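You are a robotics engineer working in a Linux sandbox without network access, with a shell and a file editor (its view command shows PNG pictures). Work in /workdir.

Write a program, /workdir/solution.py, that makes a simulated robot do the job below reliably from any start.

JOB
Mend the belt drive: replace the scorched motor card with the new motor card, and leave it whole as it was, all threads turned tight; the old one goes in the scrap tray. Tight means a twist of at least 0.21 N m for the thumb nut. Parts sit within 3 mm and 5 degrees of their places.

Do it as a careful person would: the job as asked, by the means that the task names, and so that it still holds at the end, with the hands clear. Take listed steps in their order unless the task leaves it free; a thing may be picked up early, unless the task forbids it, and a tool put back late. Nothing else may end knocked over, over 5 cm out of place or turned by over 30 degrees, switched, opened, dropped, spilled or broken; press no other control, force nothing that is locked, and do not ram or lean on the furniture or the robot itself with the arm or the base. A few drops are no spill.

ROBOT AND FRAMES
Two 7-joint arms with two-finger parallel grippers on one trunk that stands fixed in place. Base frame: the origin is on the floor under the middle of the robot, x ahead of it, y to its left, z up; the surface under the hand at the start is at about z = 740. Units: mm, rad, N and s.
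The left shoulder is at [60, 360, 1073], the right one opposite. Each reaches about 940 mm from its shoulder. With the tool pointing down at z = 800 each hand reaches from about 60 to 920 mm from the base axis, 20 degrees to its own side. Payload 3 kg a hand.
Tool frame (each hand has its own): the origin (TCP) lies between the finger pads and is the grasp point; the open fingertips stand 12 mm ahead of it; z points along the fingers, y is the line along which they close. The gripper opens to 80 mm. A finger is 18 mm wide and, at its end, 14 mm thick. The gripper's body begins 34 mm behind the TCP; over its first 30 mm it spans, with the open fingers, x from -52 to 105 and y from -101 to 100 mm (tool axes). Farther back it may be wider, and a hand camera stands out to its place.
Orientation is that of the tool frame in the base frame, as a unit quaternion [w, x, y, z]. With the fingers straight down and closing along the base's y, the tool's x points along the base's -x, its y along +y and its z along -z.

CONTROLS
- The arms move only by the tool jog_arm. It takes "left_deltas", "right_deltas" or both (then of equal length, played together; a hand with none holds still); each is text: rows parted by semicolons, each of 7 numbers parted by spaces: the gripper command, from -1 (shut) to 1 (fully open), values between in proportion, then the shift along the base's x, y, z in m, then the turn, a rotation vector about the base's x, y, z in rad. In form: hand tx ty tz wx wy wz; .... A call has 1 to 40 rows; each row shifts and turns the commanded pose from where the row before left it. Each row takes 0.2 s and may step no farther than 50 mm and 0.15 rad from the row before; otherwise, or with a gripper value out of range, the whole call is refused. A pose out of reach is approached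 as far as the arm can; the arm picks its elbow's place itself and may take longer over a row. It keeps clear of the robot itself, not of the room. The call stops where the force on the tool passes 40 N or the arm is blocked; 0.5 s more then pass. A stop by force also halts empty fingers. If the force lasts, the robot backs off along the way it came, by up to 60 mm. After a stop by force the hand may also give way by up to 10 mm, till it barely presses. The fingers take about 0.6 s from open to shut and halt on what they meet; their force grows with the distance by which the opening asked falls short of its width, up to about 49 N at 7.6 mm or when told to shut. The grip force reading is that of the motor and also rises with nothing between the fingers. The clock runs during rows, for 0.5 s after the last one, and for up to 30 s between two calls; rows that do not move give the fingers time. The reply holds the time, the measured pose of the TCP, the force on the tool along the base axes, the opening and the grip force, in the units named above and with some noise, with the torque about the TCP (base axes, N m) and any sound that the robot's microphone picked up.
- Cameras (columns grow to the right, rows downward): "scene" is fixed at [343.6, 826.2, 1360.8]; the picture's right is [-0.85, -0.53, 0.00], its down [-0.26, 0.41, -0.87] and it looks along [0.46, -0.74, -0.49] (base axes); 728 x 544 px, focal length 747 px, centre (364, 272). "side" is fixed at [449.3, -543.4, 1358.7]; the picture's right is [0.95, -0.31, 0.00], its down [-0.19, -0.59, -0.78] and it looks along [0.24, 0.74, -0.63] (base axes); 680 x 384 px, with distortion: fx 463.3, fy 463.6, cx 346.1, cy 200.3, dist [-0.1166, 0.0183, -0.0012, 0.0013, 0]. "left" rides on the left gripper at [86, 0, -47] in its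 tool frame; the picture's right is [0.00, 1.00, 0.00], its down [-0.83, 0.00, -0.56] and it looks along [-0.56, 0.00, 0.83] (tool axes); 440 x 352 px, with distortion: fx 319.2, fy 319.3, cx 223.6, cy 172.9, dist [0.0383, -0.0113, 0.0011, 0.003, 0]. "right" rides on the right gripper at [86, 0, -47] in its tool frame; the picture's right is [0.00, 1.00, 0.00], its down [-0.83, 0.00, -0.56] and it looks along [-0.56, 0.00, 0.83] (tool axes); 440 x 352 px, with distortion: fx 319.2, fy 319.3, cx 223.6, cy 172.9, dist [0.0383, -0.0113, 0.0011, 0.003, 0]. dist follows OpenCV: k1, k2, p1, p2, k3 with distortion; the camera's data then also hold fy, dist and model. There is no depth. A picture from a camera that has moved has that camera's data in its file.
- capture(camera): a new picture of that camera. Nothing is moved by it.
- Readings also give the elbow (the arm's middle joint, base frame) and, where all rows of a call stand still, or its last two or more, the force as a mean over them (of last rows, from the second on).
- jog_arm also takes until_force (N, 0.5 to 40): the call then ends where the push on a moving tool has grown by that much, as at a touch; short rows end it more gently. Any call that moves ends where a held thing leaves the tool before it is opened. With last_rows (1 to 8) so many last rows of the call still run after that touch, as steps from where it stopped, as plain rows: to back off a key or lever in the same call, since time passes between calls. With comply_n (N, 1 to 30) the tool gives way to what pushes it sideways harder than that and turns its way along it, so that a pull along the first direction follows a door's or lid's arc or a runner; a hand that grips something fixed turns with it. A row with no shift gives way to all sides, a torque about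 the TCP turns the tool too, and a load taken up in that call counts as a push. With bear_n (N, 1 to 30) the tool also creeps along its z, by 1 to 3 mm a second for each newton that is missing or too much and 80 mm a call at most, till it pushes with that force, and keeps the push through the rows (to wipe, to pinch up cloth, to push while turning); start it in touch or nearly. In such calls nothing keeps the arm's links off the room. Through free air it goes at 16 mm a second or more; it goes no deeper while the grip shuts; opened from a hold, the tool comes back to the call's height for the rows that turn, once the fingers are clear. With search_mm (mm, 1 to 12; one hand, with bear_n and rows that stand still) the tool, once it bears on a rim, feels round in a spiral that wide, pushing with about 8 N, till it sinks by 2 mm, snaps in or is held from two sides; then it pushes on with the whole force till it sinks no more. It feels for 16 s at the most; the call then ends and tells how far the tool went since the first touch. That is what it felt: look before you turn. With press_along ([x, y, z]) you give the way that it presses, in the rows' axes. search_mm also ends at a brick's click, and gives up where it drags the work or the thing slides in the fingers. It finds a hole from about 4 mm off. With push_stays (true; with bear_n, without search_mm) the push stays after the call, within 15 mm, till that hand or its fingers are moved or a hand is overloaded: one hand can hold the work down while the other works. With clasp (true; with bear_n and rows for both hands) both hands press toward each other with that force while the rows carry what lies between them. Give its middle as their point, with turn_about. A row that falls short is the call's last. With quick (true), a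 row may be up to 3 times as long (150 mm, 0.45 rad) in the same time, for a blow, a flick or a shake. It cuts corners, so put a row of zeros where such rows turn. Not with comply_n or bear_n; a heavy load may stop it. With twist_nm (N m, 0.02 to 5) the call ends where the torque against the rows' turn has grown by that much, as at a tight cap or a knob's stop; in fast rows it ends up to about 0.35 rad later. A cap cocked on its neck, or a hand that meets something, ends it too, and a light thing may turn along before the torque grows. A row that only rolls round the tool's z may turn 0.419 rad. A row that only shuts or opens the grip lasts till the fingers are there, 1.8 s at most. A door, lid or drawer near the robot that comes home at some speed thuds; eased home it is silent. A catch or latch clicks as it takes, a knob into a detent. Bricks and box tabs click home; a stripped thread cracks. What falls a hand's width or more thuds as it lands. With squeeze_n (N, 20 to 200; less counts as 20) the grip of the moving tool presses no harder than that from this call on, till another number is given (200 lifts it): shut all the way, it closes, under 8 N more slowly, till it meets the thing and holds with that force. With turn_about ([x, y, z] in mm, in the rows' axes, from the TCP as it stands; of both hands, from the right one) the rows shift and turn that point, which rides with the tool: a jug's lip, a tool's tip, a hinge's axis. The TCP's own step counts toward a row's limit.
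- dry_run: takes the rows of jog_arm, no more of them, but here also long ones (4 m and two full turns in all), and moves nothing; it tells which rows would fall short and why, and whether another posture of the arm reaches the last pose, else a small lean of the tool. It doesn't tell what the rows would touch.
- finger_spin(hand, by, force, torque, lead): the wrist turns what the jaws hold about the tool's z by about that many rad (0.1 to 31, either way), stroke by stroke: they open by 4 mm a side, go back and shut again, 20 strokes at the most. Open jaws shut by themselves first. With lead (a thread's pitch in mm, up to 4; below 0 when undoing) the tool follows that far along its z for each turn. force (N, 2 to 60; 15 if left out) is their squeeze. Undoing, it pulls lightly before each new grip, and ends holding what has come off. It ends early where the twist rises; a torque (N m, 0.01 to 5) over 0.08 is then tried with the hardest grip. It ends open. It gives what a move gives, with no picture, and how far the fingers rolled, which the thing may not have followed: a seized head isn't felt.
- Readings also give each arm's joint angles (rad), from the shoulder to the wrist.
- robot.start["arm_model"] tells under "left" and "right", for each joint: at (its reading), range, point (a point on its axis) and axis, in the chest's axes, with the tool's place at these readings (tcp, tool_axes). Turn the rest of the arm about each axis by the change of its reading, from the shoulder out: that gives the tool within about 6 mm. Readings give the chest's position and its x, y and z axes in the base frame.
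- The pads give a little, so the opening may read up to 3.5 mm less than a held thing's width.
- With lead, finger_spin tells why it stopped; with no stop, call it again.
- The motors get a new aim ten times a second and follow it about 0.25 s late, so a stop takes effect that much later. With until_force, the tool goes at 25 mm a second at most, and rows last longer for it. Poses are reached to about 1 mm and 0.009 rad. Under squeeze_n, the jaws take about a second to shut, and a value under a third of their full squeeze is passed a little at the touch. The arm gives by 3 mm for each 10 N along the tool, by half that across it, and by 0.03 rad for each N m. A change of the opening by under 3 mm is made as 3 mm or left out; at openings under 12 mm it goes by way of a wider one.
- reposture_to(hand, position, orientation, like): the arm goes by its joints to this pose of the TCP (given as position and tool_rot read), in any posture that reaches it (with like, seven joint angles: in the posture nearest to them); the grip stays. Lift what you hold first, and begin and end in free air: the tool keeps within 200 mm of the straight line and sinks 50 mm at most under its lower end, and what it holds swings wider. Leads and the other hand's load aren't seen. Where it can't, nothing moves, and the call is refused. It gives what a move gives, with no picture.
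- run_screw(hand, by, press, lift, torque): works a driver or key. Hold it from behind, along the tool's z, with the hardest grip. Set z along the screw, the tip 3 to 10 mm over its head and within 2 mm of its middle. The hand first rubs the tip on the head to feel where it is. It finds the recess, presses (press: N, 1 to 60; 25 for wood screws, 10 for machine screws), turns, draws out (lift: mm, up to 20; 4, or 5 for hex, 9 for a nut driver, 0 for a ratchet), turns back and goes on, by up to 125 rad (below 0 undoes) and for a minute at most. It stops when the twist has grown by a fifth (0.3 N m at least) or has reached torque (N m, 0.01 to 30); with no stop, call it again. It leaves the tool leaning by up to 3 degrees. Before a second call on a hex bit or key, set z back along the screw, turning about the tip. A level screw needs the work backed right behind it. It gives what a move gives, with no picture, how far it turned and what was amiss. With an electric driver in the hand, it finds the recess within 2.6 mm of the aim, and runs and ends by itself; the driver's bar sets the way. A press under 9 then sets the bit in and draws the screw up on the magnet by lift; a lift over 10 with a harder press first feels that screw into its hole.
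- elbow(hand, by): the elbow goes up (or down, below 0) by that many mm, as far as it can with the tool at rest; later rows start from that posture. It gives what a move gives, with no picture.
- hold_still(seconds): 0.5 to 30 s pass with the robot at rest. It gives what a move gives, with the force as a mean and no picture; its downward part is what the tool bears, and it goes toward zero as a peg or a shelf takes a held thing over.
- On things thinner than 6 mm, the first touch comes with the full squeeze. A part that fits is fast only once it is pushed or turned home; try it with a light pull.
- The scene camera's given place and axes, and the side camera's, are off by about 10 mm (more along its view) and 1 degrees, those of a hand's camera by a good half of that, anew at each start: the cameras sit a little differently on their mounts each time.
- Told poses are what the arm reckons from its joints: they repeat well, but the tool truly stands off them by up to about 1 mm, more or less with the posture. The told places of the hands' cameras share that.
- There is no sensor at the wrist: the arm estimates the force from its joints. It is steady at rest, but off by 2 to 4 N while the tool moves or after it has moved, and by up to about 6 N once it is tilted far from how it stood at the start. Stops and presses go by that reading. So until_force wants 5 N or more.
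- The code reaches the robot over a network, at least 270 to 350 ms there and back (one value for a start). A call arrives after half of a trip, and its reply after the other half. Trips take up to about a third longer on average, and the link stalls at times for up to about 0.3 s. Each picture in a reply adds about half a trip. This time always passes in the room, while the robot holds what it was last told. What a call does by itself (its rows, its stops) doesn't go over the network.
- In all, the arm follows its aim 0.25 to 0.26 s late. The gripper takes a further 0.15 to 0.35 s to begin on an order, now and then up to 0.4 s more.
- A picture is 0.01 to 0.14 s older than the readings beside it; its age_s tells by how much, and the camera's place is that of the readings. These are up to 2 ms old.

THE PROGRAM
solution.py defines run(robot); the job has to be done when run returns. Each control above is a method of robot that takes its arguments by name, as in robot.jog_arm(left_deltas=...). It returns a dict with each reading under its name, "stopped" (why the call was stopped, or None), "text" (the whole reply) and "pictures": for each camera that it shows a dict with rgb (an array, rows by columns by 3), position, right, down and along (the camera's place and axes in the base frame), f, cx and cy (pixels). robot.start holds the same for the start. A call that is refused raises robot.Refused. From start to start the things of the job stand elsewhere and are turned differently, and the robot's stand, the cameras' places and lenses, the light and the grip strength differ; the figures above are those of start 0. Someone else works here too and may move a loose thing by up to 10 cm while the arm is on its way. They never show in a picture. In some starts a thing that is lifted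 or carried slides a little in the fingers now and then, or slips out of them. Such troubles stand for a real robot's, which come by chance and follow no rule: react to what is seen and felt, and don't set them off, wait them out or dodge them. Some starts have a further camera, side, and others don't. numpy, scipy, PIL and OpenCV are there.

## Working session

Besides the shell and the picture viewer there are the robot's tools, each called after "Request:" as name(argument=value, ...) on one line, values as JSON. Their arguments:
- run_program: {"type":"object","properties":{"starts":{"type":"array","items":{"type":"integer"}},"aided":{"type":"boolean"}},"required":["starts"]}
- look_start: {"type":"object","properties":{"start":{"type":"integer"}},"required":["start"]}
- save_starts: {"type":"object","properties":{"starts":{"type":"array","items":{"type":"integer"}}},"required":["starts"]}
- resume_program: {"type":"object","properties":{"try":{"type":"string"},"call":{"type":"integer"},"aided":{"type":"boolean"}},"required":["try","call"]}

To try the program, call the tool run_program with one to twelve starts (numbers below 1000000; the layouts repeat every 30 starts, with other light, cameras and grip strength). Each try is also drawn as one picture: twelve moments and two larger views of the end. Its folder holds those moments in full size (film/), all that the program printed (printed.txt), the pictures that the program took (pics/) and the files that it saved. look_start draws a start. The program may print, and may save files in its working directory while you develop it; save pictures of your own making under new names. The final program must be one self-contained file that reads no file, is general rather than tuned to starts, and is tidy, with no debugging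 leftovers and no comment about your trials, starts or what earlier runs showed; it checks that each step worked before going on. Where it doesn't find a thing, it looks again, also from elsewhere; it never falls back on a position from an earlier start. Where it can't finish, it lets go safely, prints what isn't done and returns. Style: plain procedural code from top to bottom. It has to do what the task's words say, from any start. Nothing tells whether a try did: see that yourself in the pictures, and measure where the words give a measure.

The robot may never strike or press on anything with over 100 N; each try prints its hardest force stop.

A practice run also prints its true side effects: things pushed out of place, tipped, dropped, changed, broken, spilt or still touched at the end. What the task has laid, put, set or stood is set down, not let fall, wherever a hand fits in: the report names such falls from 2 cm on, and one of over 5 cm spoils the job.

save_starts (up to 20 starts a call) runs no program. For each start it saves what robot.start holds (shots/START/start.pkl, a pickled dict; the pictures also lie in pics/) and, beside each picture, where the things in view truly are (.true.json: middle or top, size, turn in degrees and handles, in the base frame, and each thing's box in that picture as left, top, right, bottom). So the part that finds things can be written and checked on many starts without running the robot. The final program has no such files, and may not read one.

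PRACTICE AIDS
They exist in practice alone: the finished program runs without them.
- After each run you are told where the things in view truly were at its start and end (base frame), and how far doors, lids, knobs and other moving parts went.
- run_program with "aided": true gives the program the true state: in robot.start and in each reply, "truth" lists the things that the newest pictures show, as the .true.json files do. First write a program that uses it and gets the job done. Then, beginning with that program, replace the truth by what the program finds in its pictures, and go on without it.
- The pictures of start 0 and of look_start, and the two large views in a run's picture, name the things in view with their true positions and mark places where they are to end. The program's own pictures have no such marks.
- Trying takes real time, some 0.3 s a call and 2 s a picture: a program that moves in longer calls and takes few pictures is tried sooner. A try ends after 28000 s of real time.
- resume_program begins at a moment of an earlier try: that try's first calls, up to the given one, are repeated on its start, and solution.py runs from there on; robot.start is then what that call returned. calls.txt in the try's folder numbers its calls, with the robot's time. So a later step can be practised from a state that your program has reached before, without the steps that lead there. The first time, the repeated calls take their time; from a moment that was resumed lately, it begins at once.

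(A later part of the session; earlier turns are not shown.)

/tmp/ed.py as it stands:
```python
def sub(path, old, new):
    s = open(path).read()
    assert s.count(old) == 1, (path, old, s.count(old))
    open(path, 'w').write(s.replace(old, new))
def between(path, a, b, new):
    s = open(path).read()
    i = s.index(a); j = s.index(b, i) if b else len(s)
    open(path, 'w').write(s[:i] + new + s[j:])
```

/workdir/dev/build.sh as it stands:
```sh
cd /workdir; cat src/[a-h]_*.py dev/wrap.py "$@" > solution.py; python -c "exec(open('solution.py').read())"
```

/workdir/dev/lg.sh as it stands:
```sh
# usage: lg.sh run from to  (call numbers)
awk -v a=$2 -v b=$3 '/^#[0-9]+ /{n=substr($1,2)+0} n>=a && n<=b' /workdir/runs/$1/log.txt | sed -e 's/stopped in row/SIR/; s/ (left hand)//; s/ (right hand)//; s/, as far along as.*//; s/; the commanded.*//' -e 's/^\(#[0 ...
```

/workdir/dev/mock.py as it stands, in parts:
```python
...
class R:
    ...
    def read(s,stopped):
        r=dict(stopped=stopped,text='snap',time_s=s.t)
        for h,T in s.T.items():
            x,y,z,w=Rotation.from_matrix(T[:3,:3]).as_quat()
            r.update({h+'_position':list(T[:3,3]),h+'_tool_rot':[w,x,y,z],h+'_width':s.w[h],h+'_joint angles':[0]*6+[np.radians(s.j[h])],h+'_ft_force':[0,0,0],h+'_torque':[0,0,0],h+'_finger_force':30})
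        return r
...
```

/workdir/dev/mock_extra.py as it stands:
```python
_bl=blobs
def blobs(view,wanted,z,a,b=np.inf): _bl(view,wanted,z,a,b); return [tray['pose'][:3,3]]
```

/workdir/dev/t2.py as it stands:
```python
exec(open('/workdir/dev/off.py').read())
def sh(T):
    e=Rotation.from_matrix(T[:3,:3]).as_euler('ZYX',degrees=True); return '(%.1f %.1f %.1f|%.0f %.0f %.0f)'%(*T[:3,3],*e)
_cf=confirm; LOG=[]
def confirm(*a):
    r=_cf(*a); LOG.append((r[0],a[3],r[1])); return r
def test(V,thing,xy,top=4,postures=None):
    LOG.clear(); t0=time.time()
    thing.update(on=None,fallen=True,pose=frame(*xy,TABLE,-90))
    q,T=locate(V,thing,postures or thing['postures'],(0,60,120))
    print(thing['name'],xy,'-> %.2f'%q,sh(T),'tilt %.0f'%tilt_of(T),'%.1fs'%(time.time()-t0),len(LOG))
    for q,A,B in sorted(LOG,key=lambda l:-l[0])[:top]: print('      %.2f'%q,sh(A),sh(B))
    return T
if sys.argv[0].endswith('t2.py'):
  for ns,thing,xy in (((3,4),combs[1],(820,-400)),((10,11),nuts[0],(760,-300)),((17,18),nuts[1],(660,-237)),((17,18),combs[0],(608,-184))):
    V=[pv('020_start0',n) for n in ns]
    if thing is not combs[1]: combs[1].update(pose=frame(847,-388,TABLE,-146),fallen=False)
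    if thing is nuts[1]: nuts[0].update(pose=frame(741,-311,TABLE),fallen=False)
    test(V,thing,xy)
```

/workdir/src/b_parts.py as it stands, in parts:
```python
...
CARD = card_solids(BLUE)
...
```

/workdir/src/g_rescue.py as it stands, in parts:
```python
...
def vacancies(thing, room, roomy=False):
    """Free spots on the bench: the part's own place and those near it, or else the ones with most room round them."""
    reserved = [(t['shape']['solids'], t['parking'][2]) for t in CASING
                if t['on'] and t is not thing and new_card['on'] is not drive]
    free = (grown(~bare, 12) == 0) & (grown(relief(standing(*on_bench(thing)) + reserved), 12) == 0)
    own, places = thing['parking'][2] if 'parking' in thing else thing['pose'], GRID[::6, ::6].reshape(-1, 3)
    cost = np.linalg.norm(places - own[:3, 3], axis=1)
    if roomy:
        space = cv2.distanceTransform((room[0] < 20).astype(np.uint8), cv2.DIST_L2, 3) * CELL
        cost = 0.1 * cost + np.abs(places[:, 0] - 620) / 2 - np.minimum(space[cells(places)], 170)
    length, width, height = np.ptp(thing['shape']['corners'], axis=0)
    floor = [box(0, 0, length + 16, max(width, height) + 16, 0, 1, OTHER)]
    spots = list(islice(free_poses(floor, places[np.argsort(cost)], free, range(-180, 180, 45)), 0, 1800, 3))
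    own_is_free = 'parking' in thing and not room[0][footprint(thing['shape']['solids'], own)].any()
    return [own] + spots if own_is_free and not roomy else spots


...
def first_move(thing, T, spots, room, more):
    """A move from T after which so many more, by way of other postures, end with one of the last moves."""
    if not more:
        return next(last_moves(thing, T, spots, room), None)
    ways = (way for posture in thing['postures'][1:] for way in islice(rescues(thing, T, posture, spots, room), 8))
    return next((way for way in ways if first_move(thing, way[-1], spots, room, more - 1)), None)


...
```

View /workdir/v/a.png

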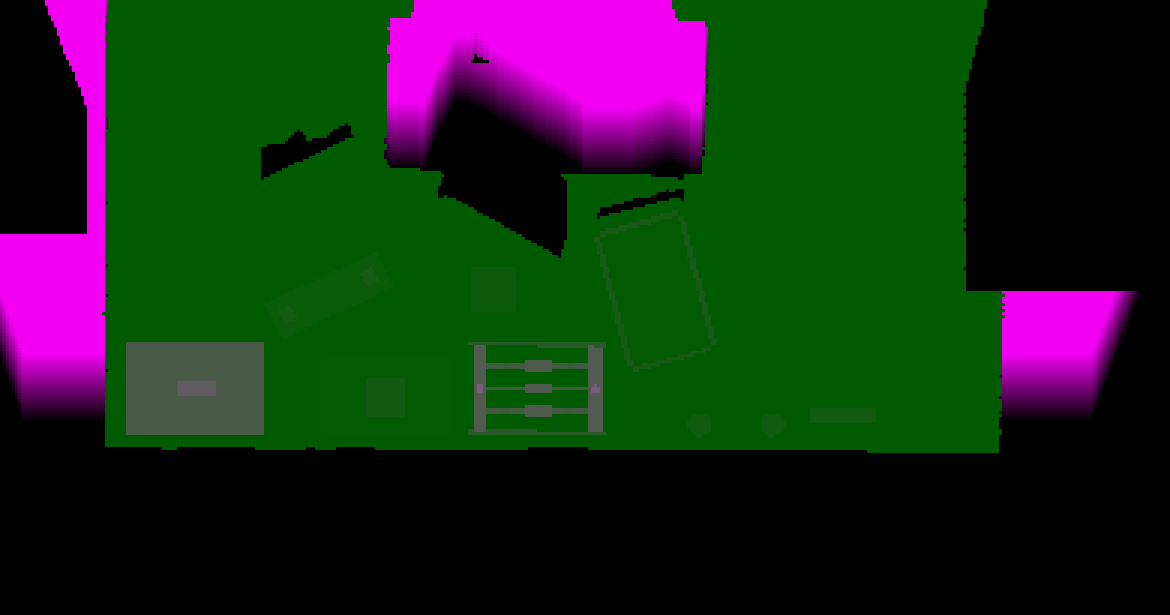

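```bash
cd /workdir; sed -i 's/(room\[0\] < 20).astype/(room[0] == 0).astype/' src/g_rescue.py
timeout 400 python -u -W ignore dev/t4.py 017_start37 3 | cut -c1-170 & timeout 400 python -u -W ignore dev/t4.py 017_start52 2 | cut -c1-170 > /tmp/o2; wait; cat /tmp/o2
```

```text
thumb nut (590.6 -252.6 757.0|-72 0 180) rel drive [272. -42.  17.]
    NO PLAN 241.9s 262
thumb nut (691.4 -367.3 754.1|156 0 90) rel drive [387.  58.  14.]
     right 26.7 pick lean 0(low) hd 66 z 758 | lay lean 0(low) hd 90 z 758 (620.0 -404.5 754.1|180 0 90) -> (620.0 -404.5 754.1|180 0 90) 0.7s
     right 26.7 pick lean 23(low) hd -90 z 761 | lay lean 47(up) hd 180 z 763 (593.1 276.0 751.1|90 0 20) -> (596.0 276.0 740.0|90 0 0) 0.4s
    grip ok
card comb (674.0 -310.7 759.3|-96 0 -180) rel drive [330.  40.  19.]
     right 13.2 pick lean 0(low) hd 174 z 754 | lay lean 0(low) hd -0 z 754 (620.0 -492.0 759.3|90 0 180) -> (620.0 -492.0 759.3|90 0 180) 4.8s
     right 13.2 pick lean 42(up) hd 180 z 757 | lay lean 48(low) hd -0 z 801 (610.4 -492.0 782.0|-90 0 -90) -> (610.4 -492.0 782.0|-90 0 -90) 0.7s
     right 13.2 pick lean 23(low) hd 180 z 789 | lay lean 49(up) hd 135 z 764 (617.9 -489.9 752.8|-135 0 -18) -> (620.0 -492.0 740.0|-135 0 0) 0.4s
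    grip ok
card comb (770.2 6.6 747.3|170 90 0) rel drive [ 13. 137.   7.]
    NO PLAN 0.7s 0
air filter (742.7 -410.4 769.0|-105 0 90) rel drive [429. 109.  29.]
     right 57.5 pick lean 23(low) hd -15 z 776 | lay lean 47(up) hd -90 z 768 (620.0 -398.4 758.9|180 0 20) -> (620.0 -396.0 740.0|-180 0 0) 0.2s
    grip ok
scorched card (672.2 -390.6 741.1|23 0 86) rel drive [410.  39.   1.]
     right 31.5 pick lean 0(low) hd -67 z 754 | lay lean 0(low) hd 156 z 758 (824.1 -184.1 745.1|-114 0 86) -> (824.1 -184.1 745.1|-114 0 86) 0.2s
new card (665.9 -376.3 741.1|-167 0 -86) rel drive [394.  37.   1.]
    NO PLAN 9.7s 18
thumb nut (675.0 -45.3 757.0|-67 0 180) rel drive [226.  -3.  17.]
     left 26.7 pick lean 23(low) hd 23 z 757 | lay lean 47(up) hd 90 z 768 (644.0 428.0 767.8|0 0 110) -> (644.0 428.5 754.1|0 0 90) 2.2s
     left 26.7 pick lean 23(low) hd 90 z 761 | lay lean 47(up) hd 90 z 763 (644.0 422.9 751.1|0 0 20) -> (644.0 420.0 740.0|0 0 0) 0.5s
    grip ok
thumb nut (651.1 -229.2 754.1|99 0 90) rel drive [410. -26.  14.]
     right 26.7 pick lean 0(low) hd 9 z 758 | lay lean 0(low) hd 90 z 758 (644.0 -236.5 754.1|180 0 90) -> (644.0 -236.5 754.1|180 0 90) 1.7s
     left 26.7 pick lean 27(low) hd -93 z 767 | lay lean 47(up) hd -15 z 765 (646.8 419.2 751.1|-91 -5 19) -> (644.0 420.0 740.0|-90 0 0) 0.7s
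    grip ok
card comb (702.1 -128.9 759.3|125 0 180) rel drive [309.  24.  19.]
     right 13.2 pick lean 0(low) hd 35 z 754 | lay lean 0(low) hd 180 z 754 (812.0 -204.0 759.3|-90 0 180) -> (812.0 -204.0 759.3|-90 0 180) 4.7s
     right 13.2 pick lean 42(up) hd 180 z 757 | lay lean 48(low) hd 90 z 801 (788.0 -189.7 782.0|180 0 90) -> (788.0 -189.7 782.0|180 0 90) 2.4s
     right 13.2 pick lean 23(low) hd -90 z 789 | lay lean 49(up) hd -90 z 764 (788.0 -183.0 752.8|180 0 18) -> (788.0 -180.0 740.0|-180 0 0) 0.5s
    grip ok
card comb (758.0 -194.8 747.3|38 90 0) rel drive [375.  81.   7.]
     right 18.8 pick lean 0(low) hd -52 z 754 | lay lean 0(low) hd 90 z 754 (653.6 -300.0 747.3|-180 90 0) -> (653.6 -300.0 747.3|-180 90 0) 5.2s
     right 18.8 pick lean 42(up) hd 90 z 757 | lay lean 48(low) hd -0 z 801 (644.0 -309.6 782.0|0 0 -90) -> (644.0 -309.6 782.0|0 0 -90) 0.8s
     right 13.2 pick lean 23(low) hd -90 z 789 | lay lean 49(up) hd 90 z 764 (644.0 -297.0 752.8|180 0 -18) -> (644.0 -300.0 740.0|-180 0 0) 0.5s
    grip ok
air filter (668.9 391.1 769.0|-115 0 90) rel drive [-210.  -13.   29.]
     left 57.5 pick lean 23(low) hd -25 z 776 | lay lean 47(up) hd -180 z 768 (665.6 396.0 758.9|90 0 20) -> (668.0 396.0 740.0|90 0 0) 0.2s
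    grip ok
scorched card (780.9 -154.5 741.1|21 0 86) rel drive [332. 106.   1.]
    NO PLAN 14.7s 16
new card (758.9 -286.0 741.1|53 0 -86) rel drive [466.  82.   1.]
    NO PLAN 7.6s 18
```

```bash
cd /workdir; python - <<'EOF'
exec(open('/tmp/ed.py').read())
p='src/g_rescue.py'
sub(p,"    ways = (way for posture in thing['postures'][1:] for way","    steady = thing['postures'][1:] if thing['shape']['solids'] is CARD else thing['postures']\n    ways = (way for posture in steady for way")
EOF
python dev/mock.py 014_start52 dev/mock_extra.py 2>&1 | grep -v "\-1000" | tail -5; cp -r src dev/src_bak4; sh dev/build.sh
```

```text
  893  305 refit_nut thumb nut
 1006  341 return_holder 
 1044  352 return_drive 
 1077  364 withdraw 
end 1080.9000000000672 366
```

Request:
run_program(starts=[36,40,43,44,45,46,47,48,49,50,53,54], aided=true)

```text
start 36: the program ran to its end; ended at 1295 s after 488 calls; force stops 0; side effects: none; picture: runs/021_start36/film.png
truly, at the start (base frame, mm): drive chassis middle [668.0, 109.0, 810.0], turned -103.0 degrees; drive cover middle [668.0, 109.0, 842.0], turned -103.0 degrees; motor card middle [772.0, 326.0, 781.0], turned -69.0 degrees; thumb nut middle [685.0, 184.0, 878.0], turned -103.0 degrees; thumb nut middle [650.0, 34.0, 878.0], turned -103.0 degrees; scrap top [767.0, -132.0, 744.0], turned -5.0 degrees; scrap tray middle [767.0, -132.0, 752.0], turned -5.0 degrees
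truly, at the end (base frame, mm): drive chassis middle [641.0, 68.0, 810.0], turned -82.0 degrees; card comb middle [644.0, 515.0, 749.0], turned 45.0 degrees; card comb middle [860.0, 107.0, 749.0], turned -91.0 degrees; fan plate middle [620.0, 275.0, 750.0], turned -91.0 degrees; air filter middle [776.0, 480.0, 747.0], turned -91.0 degrees; drive cover middle [632.0, -419.0, 794.0], turned -91.0 degrees; speed card middle [671.0, 72.0, 791.0], turned -82.0 degrees; motor card middle [772.0, 326.0, 781.0], turned -69.0 degrees; brake card middle [611.0, 64.0, 791.0], turned -82.0 degrees; thumb nut middle [582.0, -157.0, 748.0], turned 43.0 degrees; thumb nut middle [584.0, 432.0, 748.0], turned 61.0 degrees; scorched motor card middle [768.0, -112.0, 747.0], turned -4.0 degrees; scrap top [767.0, -132.0, 744.0], turned -5.0 degrees
Setback: the card holder is not to be seen.
Setback: the card holder is not to be seen.
Setback: the card comb did not come down flat on the bench.
Setback: the card comb did not come down flat on the bench.
Setback: the card comb did not come down flat on the bench.
Setback: the card comb did not come down flat on the bench.
Setback: the card comb did not come down flat on the bench.
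Setback: the left arm fell short.
Setback: the scorched card is not in the tray.
Setback: the scorched card is not in the tray.
Setback: the scorched card is not in the tray.
Setback: the scorched card is not in the tray.
Setback: the scorched card is not in the tray.
Setback: the scorched card is not in the tray.
Setback: the scorched card is not in the tray.
Setback: the scorched card is not in the tray.
Not done: put the scorched card in the tray; fit the new card; refit the card comb; refit the card comb; refit the fan plate; refit the air filter; refit the cover; refit the thumb nut; refit the thumb nut; put the card holder back; put the drive back.
sim 1295 real 1720 calls 488 pics 140

start 40: the program ran to its end; ended at 1309 s after 520 calls; force stops 0; side effects: dr base on the floor; dr brake card on the floor; dr comb on the floor; dr comb on the floor; dr fan on the floor; dr filter on the floor; picture: runs/021_start40/film.png
truly, at the start (base frame, mm): drive chassis middle [767.0, 89.0, 810.0], turned -72.0 degrees; drive cover middle [767.0, 89.0, 842.0], turned -72.0 degrees; motor card middle [834.0, 404.0, 781.0], turned -67.0 degrees; thumb nut middle [743.0, 162.0, 878.0], turned -72.0 degrees; thumb nut middle [790.0, 15.0, 878.0], turned -72.0 degrees; scrap top [743.0, -176.0, 744.0], turned -65.0 degrees; scrap tray middle [743.0, -176.0, 752.0], turned -65.0 degrees; card holder middle [834.0, 404.0, 752.0], turned -67.0 degrees
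truly, at the end (base frame, mm): drive chassis middle [373.0, 234.0, 61.0], turned -2.0 degrees; drive cover middle [371.0, 202.0, 61.0], turned -2.0 degrees; motor card middle [373.0, 252.0, 61.0], turned -3.0 degrees; thumb nut middle [581.0, -179.0, 748.0], turned 44.0 degrees; thumb nut middle [447.0, 163.0, 62.0], turned -2.0 degrees; scorched motor card middle [759.0, -168.0, 747.0], turned -65.0 degrees; scrap top [743.0, -176.0, 744.0], turned -65.0 degrees; loupe middle [610.0, -730.0, 767.0], turned -90.0 degrees
Setback: the fingers lost the nut.
Setback: the fingers lost the nut.
Setback: the fingers lost the nut.
Setback: the fingers lost the nut.
Setback: the fingers lost the nut.
Setback: the fingers lost the nut.
Setback: the fingers lost the nut.
Setback: the drive is not to be seen.
Not done: refit the thumb nut; refit the thumb nut; put the card holder back; put the drive back.
sim 1309 real 1913 calls 520 pics 108

start 43: the program ran to its end; ended at 1832 s after 700 calls; force stops 0; side effects: none; picture: runs/021_start43/film.png
truly, at the start (base frame, mm): drive chassis middle [769.0, 107.0, 810.0], turned -112.0 degrees; drive cover middle [769.0, 107.0, 842.0], turned -112.0 degrees; motor card middle [774.0, 396.0, 781.0], turned -82.0 degrees; thumb nut middle [798.0, 179.0, 878.0], turned -112.0 degrees; thumb nut middle [740.0, 36.0, 878.0], turned -112.0 degrees; scrap top [756.0, -166.0, 744.0], turned -83.0 degrees; scrap tray middle [756.0, -166.0, 752.0], turned -83.0 degrees; card holder middle [774.0, 396.0, 752.0], turned -82.0 degrees
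truly, at the end (base frame, mm): drive chassis middle [570.0, 43.0, 810.0], turned -127.0 degrees; drive cover middle [570.0, 43.0, 842.0], turned -127.0 degrees; motor card middle [571.0, 43.0, 791.0], turned -127.0 degrees; thumb nut middle [583.0, -180.0, 748.0], turned 43.0 degrees; thumb nut middle [524.0, -19.0, 878.0], turned -108.0 degrees; scorched motor card middle [777.0, -164.0, 747.0], turned -83.0 degrees; scrap top [756.0, -166.0, 744.0], turned -83.0 degrees; loupe middle [610.0, -680.0, 767.0], turned -90.0 degrees; swab tube middle [618.0, -750.0, 782.0], turned -90.0 degrees
Setback: the thumb nut slipped out of the fingers.
Setback: the thumb nut slipped out of the fingers.
Setback: the thumb nut is no longer between the fingers.
Setback: the new card does not come to rest in its place.
Setback: the card comb slipped out of the fingers.
solution.py:1900: UserWarning: Gimbal lock detected. Setting third angle to zero since it is not possible to uniquely determine all angles.
  if after: after(r, *a, **k)
Setback: the air filter is no longer between the fingers.
Setback: the cover slipped out of the fingers.
Setback: the thumb nut is no longer between the fingers.
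Setback: the fingers lost the nut.
Setback: the fingers lost the nut.
Setback: the left arm fell short.
Setback: the fingers lost the nut.
Setback: the fingers lost the nut.
Setback: the fingers lost the nut.
Setback: the fingers lost the nut.
Not done: refit the thumb nut; refit the thumb nut; put the card holder back; put the drive back.
sim 1832 real 2703 calls 700 pics 155

start 44: the program ran to its end; ended at 1750 s after 677 calls; force stops 0; side effects: none; picture: runs/021_start44/film.png
truly, at the start (base frame, mm): drive chassis middle [756.0, 147.0, 810.0], turned -67.0 degrees; drive cover middle [756.0, 147.0, 842.0], turned -67.0 degrees; motor card middle [918.0, 299.0, 781.0], turned -115.0 degrees; thumb nut middle [726.0, 218.0, 878.0], turned -67.0 degrees; thumb nut middle [785.0, 75.0, 878.0], turned -67.0 degrees; scrap top [793.0, -229.0, 744.0], turned -57.0 degrees; scrap tray middle [793.0, -229.0, 752.0], turned -57.0 degrees
truly, at the end (base frame, mm): drive chassis middle [710.0, 52.0, 810.0], turned -118.0 degrees; drive cover middle [711.0, 51.0, 842.0], turned -118.0 degrees; motor card middle [710.0, 52.0, 791.0], turned -118.0 degrees; thumb nut middle [746.0, 120.0, 878.0], turned 93.0 degrees; thumb nut middle [675.0, -17.0, 878.0], turned -101.0 degrees; scorched motor card middle [809.0, -218.0, 747.0], turned -55.0 degrees; scrap top [793.0, -228.0, 744.0], turned -57.0 degrees
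Setback: the left camera could not be calibrated.
Setback: the left camera could not be calibrated.
Setback: the thumb nut slipped out of the fingers.
Setback: the thumb nut slipped out of the fingers.
Setback: the fingers lost the nut.
Setback: the fingers lost the nut.
Setback: the fingers lost the nut.
Setback: the fingers lost the nut.
Setback: the fingers lost the nut.
Setback: the fingers lost the nut.
Setback: the fingers lost the nut.
Setback: the fingers lost the nut.
Not done: refit the thumb nut; put the card holder back; put the drive back.
sim 1750 real 2554 calls 677 pics 148

start 45: the program ran to its end; ended at 1407 s after 556 calls; force stops 0; side effects: none; picture: runs/021_start45/film.png
truly, at the start (base frame, mm): drive chassis middle [730.0, 115.0, 810.0], turned -142.0 degrees; drive cover middle [730.0, 115.0, 842.0], turned -142.0 degrees; motor card middle [874.0, 354.0, 781.0], turned -86.0 degrees; thumb nut middle [790.0, 162.0, 878.0], turned -142.0 degrees; thumb nut middle [669.0, 68.0, 878.0], turned -142.0 degrees; scrap top [727.0, -115.0, 744.0], turned 21.0 degrees; scrap tray middle [727.0, -115.0, 752.0], turned 21.0 degrees
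truly, at the end (base frame, mm): drive chassis middle [619.0, 60.0, 810.0], turned -94.0 degrees; drive cover middle [619.0, 59.0, 842.0], turned -94.0 degrees; motor card middle [619.0, 60.0, 791.0], turned -94.0 degrees; thumb nut middle [587.0, -180.0, 748.0], turned 44.0 degrees; thumb nut middle [696.0, -41.0, 748.0], turned 130.0 degrees; scorched motor card middle [725.0, -111.0, 747.0], turned 21.0 degrees; scrap top [728.0, -112.0, 744.0], turned 21.0 degrees; loupe middle [610.0, -730.0, 767.0], turned -90.0 degrees
Setback: the scorched card is not in the tray.
Setback: the fingers did not get round the scorched card.
Setback: the thumb nut is no longer between the fingers.
Setback: the thumb nut is no longer between the fingers.
Setback: the fingers lost the nut.
Setback: the fingers lost the nut.
Setback: the fingers lost the nut.
Setback: the fingers lost the nut.
Setback: the fingers lost the nut.
Setback: the fingers lost the nut.
Not done: refit the thumb nut; refit the thumb nut; put the card holder back; put the drive back.
sim 1407 real 1831 calls 556 pics 119

start 46: the program ran to its end; ended at 1155 s after 482 calls; force stops 0; side effects: none; picture: runs/021_start46/film.png
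truly, at the start (base frame, mm): drive chassis middle [714.0, 143.0, 810.0], turned -102.0 degrees; drive cover middle [714.0, 143.0, 842.0], turned -102.0 degrees; motor card middle [802.0, 367.0, 781.0], turned -67.0 degrees; thumb nut middle [730.0, 218.0, 878.0], turned -102.0 degrees; thumb nut middle [698.0, 67.0, 878.0], turned -102.0 degrees; scrap top [853.0, -192.0, 744.0], turned -119.0 degrees; scrap tray middle [853.0, -192.0, 752.0], turned -119.0 degrees; card holder middle [802.0, 367.0, 752.0], turned -67.0 degrees
truly, at the end (base frame, mm): drive chassis middle [620.0, 42.0, 810.0], turned -92.0 degrees; drive cover middle [620.0, 42.0, 842.0], turned -92.0 degrees; motor card middle [620.0, 42.0, 791.0], turned -92.0 degrees; thumb nut middle [575.0, -168.0, 748.0], turned 44.0 degrees; thumb nut middle [588.0, -61.0, 748.0], turned -164.0 degrees; scorched motor card middle [869.0, -203.0, 747.0], turned -119.0 degrees; scrap top [853.0, -192.0, 744.0], turned -119.0 degrees; loupe middle [610.0, -680.0, 767.0], turned -90.0 degrees; swab tube middle [618.0, -750.0, 782.0], turned -90.0 degrees
Setback: the fingers lost the nut.
Setback: the fingers lost the nut.
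Setback: the fingers lost the nut.
Setback: the fingers lost the nut.
Setback: the fingers lost the nut.
Setback: the fingers lost the nut.
Setback: the fingers lost the nut.
Setback: the fingers lost the nut.
Not done: refit the thumb nut; refit the thumb nut; put the card holder back; put the drive back.
sim 1155 real 1575 calls 482 pics 96

start 47: the program ran to its end; ended at 1596 s after 693 calls; force stops 0; side effects: dr motor card is still touched; picture: runs/021_start47/film.png
truly, at the start (base frame, mm): drive chassis middle [760.0, 70.0, 810.0], turned -69.0 degrees; drive cover middle [760.0, 70.0, 842.0], turned -69.0 degrees; motor card middle [817.0, 366.0, 781.0], turned -57.0 degrees; thumb nut middle [732.0, 142.0, 878.0], turned -69.0 degrees; thumb nut middle [787.0, -2.0, 878.0], turned -69.0 degrees; scrap top [876.0, -295.0, 744.0], turned -62.0 degrees
truly, at the end (base frame, mm): drive chassis middle [672.0, 19.0, 810.0], turned -91.0 degrees; card comb middle [656.0, -205.0, 749.0], turned -91.0 degrees; card comb middle [836.0, 216.0, 749.0], turned -46.0 degrees; fan plate middle [668.0, 312.0, 750.0], turned -90.0 degrees; air filter middle [645.0, -408.0, 747.0], turned 1.0 degrees; drive cover middle [681.0, 528.0, 794.0], turned -91.0 degrees; motor card middle [815.0, 362.0, 940.0], turned -56.0 degrees; thumb nut middle [656.0, 190.0, 748.0], turned -47.0 degrees; thumb nut middle [754.0, 264.0, 748.0], turned -20.0 degrees; scorched motor card middle [895.0, -286.0, 747.0], turned -63.0 degrees; scrap top [876.0, -295.0, 744.0], turned -62.0 degrees; card holder middle [815.0, 364.0, 752.0], turned -57.0 degrees; leaflet middle [1104.0, 181.0, 873.0], turned -96.0 degrees
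Setback: the thumb nut slipped out of the fingers.
Setback: the new card slid in the fingers.
Setback: the new card does not come to rest in its place.
Setback: the new card does not come to rest in its place.
Setback: the new card does not come to rest in its place.
Setback: the new card slipped out of the fingers.
Setback: the new card does not come to rest in its place.
Setback: there is no room to put the new card down.
Setback: there is no room to put the new card down.
Setback: there is no room to put the new card down.
Setback: there is no room to put the new card down.
Setback: there is no room to put the new card down.
Setback: there is no room to put the new card down.
Setback: there is no room to put the new card down.
Setback: there is no room to put the new card down.
Setback: there is no room to put the new card down.
Setback: there is no room to put the new card down.
Not done: fit the new card; refit the card comb; refit the card comb; refit the fan plate; refit the air filter; refit the cover; refit the thumb nut; refit the thumb nut; put the card holder back; put the drive back.
sim 1595 real 2728 calls 693 pics 111

start 48: the program ran to its end; ended at 370 s after 163 calls; force stops 0; side effects: none; picture: runs/021_start48/film.png
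truly, at the start (base frame, mm): drive chassis middle [743.0, 113.0, 810.0], turned -68.0 degrees; drive cover middle [743.0, 113.0, 842.0], turned -68.0 degrees; motor card middle [800.0, 481.0, 781.0], turned -98.0 degrees; thumb nut middle [714.0, 184.0, 878.0], turned -68.0 degrees; thumb nut middle [772.0, 41.0, 878.0], turned -68.0 degrees; scrap top [840.0, -188.0, 744.0], turned -86.0 degrees; scrap tray middle [840.0, -188.0, 752.0], turned -86.0 degrees
truly, at the end (base frame, mm): drive chassis middle [624.0, 42.0, 810.0], turned -90.0 degrees; drive cover middle [624.0, 42.0, 842.0], turned -90.0 degrees; motor card middle [800.0, 481.0, 781.0], turned -98.0 degrees; thumb nut middle [624.0, 119.0, 878.0], turned -90.0 degrees; thumb nut middle [625.0, -35.0, 878.0], turned -90.0 degrees; scrap top [840.0, -188.0, 744.0], turned -86.0 degrees; loupe middle [610.0, -630.0, 767.0], turned -90.0 degrees; swab tube middle [618.0, -700.0, 782.0], turned -90.0 degrees; air blower middle [683.0, -635.0, 801.0], turned -90.0 degrees
Setback: the right camera could not be calibrated.
Setback: the right camera could not be calibrated.
Setback: the right camera could not be calibrated.
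Setback: the right camera could not be calibrated.
Setback: the right camera could not be calibrated.
Setback: the right camera could not be calibrated.
Setback: the right camera could not be calibrated.
Setback: the right camera could not be calibrated.
Not done: bring the drive within reach; bring the new card within reach; find room for the parts; take off the thumb nut; take off the thumb nut; take off the cover; take off the air filter; take off the fan plate; take off the card comb; take off the card comb; put the scorched card in the tray; fit the new card; refit the card comb; refit the card comb; refit the fan plate; refit the air filter; refit the cover; refit the thumb nut; refit the thumb nut; put the card holder back; put the drive back.
sim 370 real 505 calls 163 pics 74

start 49: the program ran to its end; ended at 793 s after 304 calls; force stops 0; side effects: none; picture: runs/021_start49/film.png
truly, at the start (base frame, mm): drive chassis middle [768.0, 50.0, 810.0], turned -112.0 degrees; drive cover middle [768.0, 50.0, 842.0], turned -112.0 degrees; motor card middle [730.0, 357.0, 781.0], turned -82.0 degrees; thumb nut middle [797.0, 121.0, 878.0], turned -112.0 degrees; thumb nut middle [739.0, -21.0, 878.0], turned -112.0 degrees; scrap top [790.0, -160.0, 744.0], turned 19.0 degrees; card holder middle [730.0, 357.0, 752.0], turned -82.0 degrees; scrap tray middle [790.0, -160.0, 752.0], turned 19.0 degrees
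truly, at the end (base frame, mm): drive chassis middle [621.0, 38.0, 810.0], turned -94.0 degrees; card comb middle [595.0, 444.0, 749.0], turned 1.0 degrees; card comb middle [601.0, 512.0, 749.0], turned 44.0 degrees; fan plate middle [620.0, -252.0, 750.0], turned -90.0 degrees; air filter middle [777.0, 480.0, 747.0], turned -134.0 degrees; drive cover middle [788.0, 180.0, 794.0], turned -135.0 degrees; speed card middle [651.0, 36.0, 791.0], turned -94.0 degrees; motor card middle [622.0, 39.0, 791.0], turned -94.0 degrees; brake card middle [592.0, 40.0, 791.0], turned -93.0 degrees; thumb nut middle [588.0, 252.0, 748.0], turned 44.0 degrees; thumb nut middle [581.0, 348.0, 748.0], turned -76.0 degrees; scorched motor card middle [793.0, -180.0, 747.0], turned 19.0 degrees; scrap top [790.0, -160.0, 744.0], turned 19.0 degrees
Setback: the card comb is no longer between the fingers.
Setback: the fingers did not get round the card comb.
Setback: the fingers did not get round the card comb.
Setback: the card comb cannot be taken where it lies.
Setback: the fingers did not get round the card comb.
Setback: the fingers did not get round the card comb.
Setback: the card comb cannot be taken where it lies.
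Setback: the fingers did not get round the card comb.
Not done: refit the card comb; refit the card comb; refit the fan plate; refit the air filter; refit the cover; refit the thumb nut; refit the thumb nut; put the card holder back; put the drive back.
sim 793 real 1044 calls 304 pics 62

start 50: the program ran to its end; ended at 1144 s after 457 calls; force stops 1, the hardest at 40 N; side effects: none; picture: runs/021_start50/film.png
truly, at the start (base frame, mm): drive chassis middle [744.0, 124.0, 810.0], turned -135.0 degrees; drive cover middle [744.0, 124.0, 842.0], turned -135.0 degrees; motor card middle [746.0, 358.0, 781.0], turned -57.0 degrees; thumb nut middle [798.0, 178.0, 878.0], turned -135.0 degrees; thumb nut middle [689.0, 70.0, 878.0], turned -135.0 degrees; scrap top [794.0, -203.0, 744.0], turned -53.0 degrees; scrap tray middle [794.0, -203.0, 752.0], turned -53.0 degrees; card holder middle [746.0, 358.0, 752.0], turned -57.0 degrees
truly, at the end (base frame, mm): drive chassis middle [623.0, 42.0, 810.0], turned -90.0 degrees; drive cover middle [623.0, 41.0, 842.0], turned -90.0 degrees; motor card middle [623.0, 42.0, 791.0], turned -90.0 degrees; thumb nut middle [586.0, -181.0, 748.0], turned 44.0 degrees; thumb nut middle [740.0, 179.0, 748.0], turned 73.0 degrees; scorched motor card middle [809.0, -190.0, 747.0], turned -53.0 degrees; scrap top [794.0, -203.0, 744.0], turned -53.0 degrees; loupe middle [610.0, -730.0, 767.0], turned -90.0 degrees
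Setback: the left arm fell short.
Setback: the thumb nut is no longer between the fingers.
Setback: the thumb nut is no longer between the fingers.
Setback: the thumb nut is no longer between the fingers.
Setback: the thumb nut is no longer between the fingers.
Setback: the thumb nut is no longer between the fingers.
Setback: the thumb nut is no longer between the fingers.
Setback: the thumb nut is no longer between the fingers.
Setback: the thumb nut is no longer between the fingers.
Not done: refit the thumb nut; refit the thumb nut; put the card holder back; put the drive back.
sim 1144 real 1438 calls 457 pics 110

start 53: the program ran to its end; ended at 1356 s after 534 calls; force stops 0; side effects: dr base on the floor; dr speed card on the floor; dr comb on the floor; dr comb on the floor; dr fan on the floor; dr filter on the floor; picture: runs/021_start53/film.png
truly, at the start (base frame, mm): drive chassis middle [690.0, 129.0, 810.0], turned -127.0 degrees; drive cover middle [690.0, 129.0, 842.0], turned -127.0 degrees; motor card middle [857.0, 280.0, 781.0], turned -93.0 degrees; thumb nut middle [737.0, 190.0, 878.0], turned -127.0 degrees; thumb nut middle [644.0, 67.0, 878.0], turned -127.0 degrees; scrap top [781.0, -159.0, 744.0], turned 72.0 degrees; scrap tray middle [781.0, -159.0, 752.0], turned 72.0 degrees; card holder middle [857.0, 280.0, 752.0], turned -93.0 degrees
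truly, at the end (base frame, mm): drive chassis middle [428.0, 59.0, 61.0], turned 2.0 degrees; drive cover middle [427.0, 91.0, 61.0], turned 2.0 degrees; motor card middle [429.0, 40.0, 61.0], turned 2.0 degrees; thumb nut middle [585.0, -181.0, 748.0], turned 43.0 degrees; thumb nut middle [503.0, 130.0, 61.0], turned 2.0 degrees; scorched motor card middle [800.0, -166.0, 747.0], turned -108.0 degrees; scrap top [781.0, -159.0, 744.0], turned 72.0 degrees
Setback: the fingers lost the nut.
Setback: the fingers lost the nut.
Setback: the fingers lost the nut.
Setback: the fingers lost the nut.
Setback: the fingers lost the nut.
Setback: the fingers lost the nut.
Setback: the drive is not to be seen.
Setback: the drive is not to be seen.
Not done: refit the thumb nut; refit the thumb nut; put the card holder back; put the drive back.
sim 1356 real 1969 calls 534 pics 121

start 54: the program ran to its end; ended at 900 s after 331 calls; force stops 0; side effects: none; picture: runs/021_start54/film.png
truly, at the start (base frame, mm): drive chassis middle [687.0, 68.0, 810.0], turned -79.0 degrees; drive cover middle [687.0, 68.0, 842.0], turned -79.0 degrees; motor card middle [912.0, 406.0, 781.0], turned -122.0 degrees; thumb nut middle [672.0, 143.0, 878.0], turned -79.0 degrees; thumb nut middle [702.0, -8.0, 878.0], turned -79.0 degrees; scrap top [785.0, -222.0, 744.0], turned -107.0 degrees; scrap tray middle [785.0, -222.0, 752.0], turned -107.0 degrees
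truly, at the end (base frame, mm): drive chassis middle [635.0, 40.0, 810.0], turned -90.0 degrees; card comb middle [891.0, 135.0, 749.0], turned -90.0 degrees; fan plate middle [620.0, 480.0, 750.0], turned -91.0 degrees; air filter middle [740.0, 575.0, 747.0], turned 0.0 degrees; drive cover middle [633.0, 262.0, 794.0], turned -91.0 degrees; speed card middle [665.0, 41.0, 791.0], turned -89.0 degrees; motor card middle [847.0, 426.0, 781.0], turned -122.0 degrees; brake card middle [605.0, 40.0, 791.0], turned -89.0 degrees; thumb nut middle [593.0, -180.0, 748.0], turned 42.0 degrees; thumb nut middle [778.0, 192.0, 748.0], turned -107.0 degrees; scorched motor card middle [635.0, 40.0, 791.0], turned -90.0 degrees; scrap top [785.0, -222.0, 744.0], turned -107.0 degrees; loupe middle [610.0, -680.0, 767.0], turned -90.0 degrees; swab tube middle [618.0, -750.0, 782.0], turned -90.0 degrees
Setback: the card comb did not come down flat on the bench.
Setback: the fingers did not get round the card comb.
Setback: the fingers did not get round the card comb.
Setback: the fingers did not get round the card comb.
Setback: the card comb did not come down flat on the bench.
Setback: the left arm was stopped on its way.
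Setback: the left arm was stopped on its way.
Setback: the left arm was stopped on its way.
Not done: take off the card comb; put the scorched card in the tray; fit the new card; refit the card comb; refit the card comb; refit the fan plate; refit the air filter; refit the cover; refit the thumb nut; refit the thumb nut; put the card holder back; put the drive back.
sim 899 real 1227 calls 331 pics 64
```

```bash
cd /workdir; grep -n "STEP 18\|!!!!" runs/021_start46/log.txt | head -4; n=$(grep "STEP 18" runs/021_start46/log.txt | sed 's/.*call=//'); sh dev/lg.sh 021_start46 $n $((n+36)) 210
```

```text
560:==== STEP 18 refit_nut thumb nut t=861 call=360
642:!!!! Setback: the fingers lost the nut.
654:!!!! Setback: the fingers lost the nut.
666:!!!! Setback: the fingers lost the nut.
#360 PIC 79 left inspect<check_seated<refit
   recognise drive True (621.8 43.3 740.0|-92.8 0.0 0.0) edge 0.96 like 0.79 share 0.76
     TRUE drive chassis [620.0, 44.0, 810.0] -93.0 0 [740.0, 881.0]
   seated cover None [-0.4   0.06  0.18  0.06  0.22  0.03] 0.99
     TRUE drive cover [621.0, 44.0, 842.0] -93.0 0 [788.0, 896.0]
==== STEP 18 refit_nut thumb nut t=861 call=360
#361 l go [731.2, 177.0, 935.5] y-15 l10 e -0.3 -0.3 0.1|-0.3 0.1 0.1 F -2 1 0 Tz -0.04 w 80.0 0.0 j2 
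#362 PIC 80 left find_part<make_ready<refit_nut
   recognise thumb nut True (766.5 168.0 740.0|-174.0 0.0 0.0) edge 0.84 like 0.71 share 1.00
     TRUE thumb nut [575.0, -168.0, 748.0] 44.0 0 [740.0, 757.0]
     TRUE thumb nut [766.0, 168.0, 748.0] -107.0 0 [740.0, 757.0]
#363 l go [618.1, -33.5, 975.5] y-93 l0 e 0.0 0.1 0.5|-0.0 -0.2 -0.2 F 0 0 -1 Tz 0.03 w 80.0 0.0 j-50 
#364 PIC 81 left inspect<fetch<refit_nut
   recognise drive True (621.7 43.3 740.0|-92.7 0.0 0.0) edge 0.89 like 0.81 share 0.24
     TRUE drive chassis [620.0, 44.0, 810.0] -93.0 0 [740.0, 881.0]
#365 l go [767.0, 167.7, 844.1] y-174 l0 e 0.5 -0.3 -0.9|0.3 0.0 -0.0 F -1 -1 1 Tz -0.13 w 80.0 0.1 j-145 
#366 PIC 82 left reach_for<pick<fetch
   recognise thumb nut True (766.9 168.1 740.0|-176.1 0.0 0.0) edge 0.79 like 0.68 share 1.00
     TRUE thumb nut [575.0, -168.0, 748.0] 44.0 0 [740.0, 757.0]
     TRUE thumb nut [766.0, 168.0, 748.0] -107.0 0 [740.0, 757.0]
#367 l go [766.1, 168.2, 815.4] y-176 l0 e -0.8 0.1 0.4|-0.1 -0.1 0.2 F -1 -0 2 Tz 0.06 w 41.9 0.0 j-147 
#368 l go [767.3, 168.0, 776.9] y-176 l0 e 0.4 -0.1 -0.1|-0.1 0.5 -0.4 F -1 -3 1 Tz 0.1 w 41.9 0.0 j-147 
#369 l feel [767.5, 168.2, 754.8] y-176 l0 e 0.2 0.2 -0.2|0.0 -0.1 0.0 F 1 -1 2 Tz 0.05 w 41.9 0.2 j-147 
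#370 PIC 83 left descend<reach_for<pick
   close-up thumb nut 0.24 0.77
#371 l set_jaws [767.5, 168.3, 754.8] y-176 l0 e 0.0 0.1 0.0|0.0 0.0 0.0 F 1 -0 1 Tz 0.04 w 26.7 46.4 j-147 
   took thumb nut (766.9 168.1 740.0|-176.1 0.0 0.0) [-0.6   0.   -0.2   0.    0.35  0.  ]
#372 l feel [767.4, 168.3, 765.2] y-176 l0 e -0.1 0.0 0.4|0.0 0.0 0.1 F -0 -1 1 Tz -0.04 w 26.7 46.7 j-147 
#373 l go [767.1, 168.0, 929.3] y-176 l0 e -0.3 -0.3 -0.7|-0.0 0.1 -0.1 F -1 -1 0 Tz -0.12 w 26.7 47.0 j-149 
#374 PIC 84 left measure_grasp<pick<fetch
   grasp thumb nut [-5.33  0.04  2.15 -0.01 -0.45 -0.  ] ['0.50', '0.35', '0.22', '0.19'] (761.5 167.6 912.2|-176.4 -0.9 0.1)
     TRUE thumb nut [575.0, -168.0, 748.0] 44.0 0 [740.0, 757.0]
     TRUE thumb nut [766.0, 168.0, 923.0] -107.0 0 [915.0, 932.0]
#375 l go [618.6, -27.4, 929.9] y-93 l1 e 0.4 0.9 -0.1|0.1 -0.1 -0.2 F -1 -1 2 Tz 0.05 w 26.7 47.2 j-49 
#376 PIC 85 left measure_grasp<lower<refit_nut
   grasp thumb nut [-5.33  0.04  2.15 -0.01 -0.45 -0.  ] ['0.50', '0.50', '0.32', '0.32'] (618.4 -32.7 912.7|-92.9 0.1 0.1)
     TRUE thumb nut [575.0, -168.0, 748.0] 44.0 0 [740.0, 757.0]
     TRUE thumb nut [618.0, -28.0, 924.0] -23.0 1 [915.0, 933.0]
#377 l go [618.3, -29.6, 903.3] y-92 l1 e 0.1 -1.3 1.1|0.0 -0.2 0.3 F -0 -2 1 Tz 0.01 w 26.7 47.7 j-48 
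#378 l go [618.1, -27.3, 901.6] y-92 l1 e -0.1 1.0 -0.6|0.0 -0.2 0.3 F -1 -1 0 Tz -0.09 w 26.7 47.9 j-48 
#379 l go [618.0, -29.2, 902.7] y-93 l1 e -0.2 -0.9 0.5|-0.0 0.4 -0.2 F -0 -1 1 Tz -0.08 w 26.7 47.3 j-49 
#380 l go [618.5, -27.9, 901.4] y-93 l1 e 0.3 0.4 -0.8|0.1 -0.1 -0.3 F -1 -1 0 Tz 0.04 w 26.7 47.1 j-49 
#381 l feel [618.5, -27.6, 895.9] y-93 l1 e 0.0 0.3 4.7|-0.0 0.0 0.0 F -0 0 -0 Tz 0.11 w 26.7 46.6 j-49 ['SIR 8: FORCE
#382 l feel [618.5, -27.6, 895.9] y-93 l1 e 0.0 0.0 4.7|-0.0 0.0 0.0 F -1 -0 0 Tz 0.1 w 26.7 46.7 j-49 ['SIR 6: FORCE
#383 l go [617.7, -28.6, 901.9] y-92 l1 e -0.5 -0.3 -0.3|0.2 -0.0 0.3 F -1 -1 0 Tz -0.04 w 26.7 46.8 j-48 
#384 PIC 86 left measure_grasp<lower<refit_nut
   grasp thumb nut [-5.33  0.04  2.15 -0.01 -0.45 -0.  ] ['0.50', '0.45', '0.50', '0.17'] (617.5 -33.9 884.7|-92.4 0.2 -0.0)
     TRUE thumb nut [575.0, -168.0, 748.0] 44.0 0 [740.0, 757.0]
     TRUE thumb nut [617.0, -30.0, 896.0] -23.0 1 [887.0, 904.0]
#385 l go [618.7, -28.7, 902.9] y-93 l0 e 0.5 -0.4 0.7|-0.4 -0.2 -0.3 F -1 -1 0 Tz -0.01 w 26.7 47.6 j-49 
#386 l go [617.5, -28.1, 901.6] y-92 l1 e -0.7 0.2 -0.6|0.0 0.3 0.3 F 0 0 1 Tz -0.11 w 26.7 46.9 j-49 
#387 l go [618.8, -27.8, 902.4] y-93 l1 e 0.6 0.5 0.2|0.1 -0.2 -0.3 F -2 -1 1 Tz -0.07 w 26.7 47.2 j-49 
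#388 l go [617.8, -29.0, 902.4] y-93 l1 e -0.4 -0.7 0.2|0.0 0.3 0.2 F -1 -0 1 Tz -0.11 w 26.7 47.2 j-49 
#389 l feel [618.0, -29.0, 895.9] y-93 l1 e 0.2 0.0 4.7|0.0 0.0 0.0 F -1 -0 2 Tz -0.09 w 26.7 47.1 j-49 ['SIR 8: FORCE
#390 l feel [618.0, -29.0, 895.9] y-93 l1 e 0.0 0.0 4.7|0.0 0.0 0.0 F -1 0 2 Tz -0.09 w 26.7 47.3 j-49 ['SIR 6: FORCE
#391 l go [618.7, -27.7, 901.8] y-93 l1 e 0.5 0.6 -0.4|0.3 -0.1 0.2 F -0 -1 -1 Tz -0.03 w 26.7 47.1 j-48 
#392 PIC 87 left measure_grasp<lower<refit_nut
   grasp thumb nut [-5.33  0.04  2.15 -0.01 -0.45 -0.  ] ['0.30', '0.30', '0.40', '0.21'] (618.5 -32.9 884.6|-92.6 0.3 0.1)
     TRUE thumb nut [575.0, -168.0, 748.0] 44.0 0 [740.0, 757.0]
     TRUE thumb nut [618.0, -28.0, 896.0] -23.0 1 [887.0, 904.0]
#393 l go [617.8, -29.8, 902.7] y-93 l0 e -0.4 -0.3 0.5|-0.3 -0.1 -0.3 F -0 0 1 Tz 0.03 w 26.7 47.1 j-49 
#394 l go [617.5, -29.5, 902.5] y-93 l1 e -0.7 0.0 0.3|0.1 -0.2 0.2 F 1 -1 1 Tz 0.06 w 26.7 47.1 j-48 
#395 l go [619.1, -29.6, 901.7] y-93 l1 e 0.9 -0.1 -0.5|0.0 0.3 0.2 F -0 -1 2 Tz 0.07 w 26.7 46.9 j-49 
#396 l go [618.2, -29.2, 902.1] y-93 l0 e 0.0 0.3 -0.1|-0.3 -0.3 -0.3 F 2 1 0 Tz 0.03 w 26.7 47.0 j-49 
```

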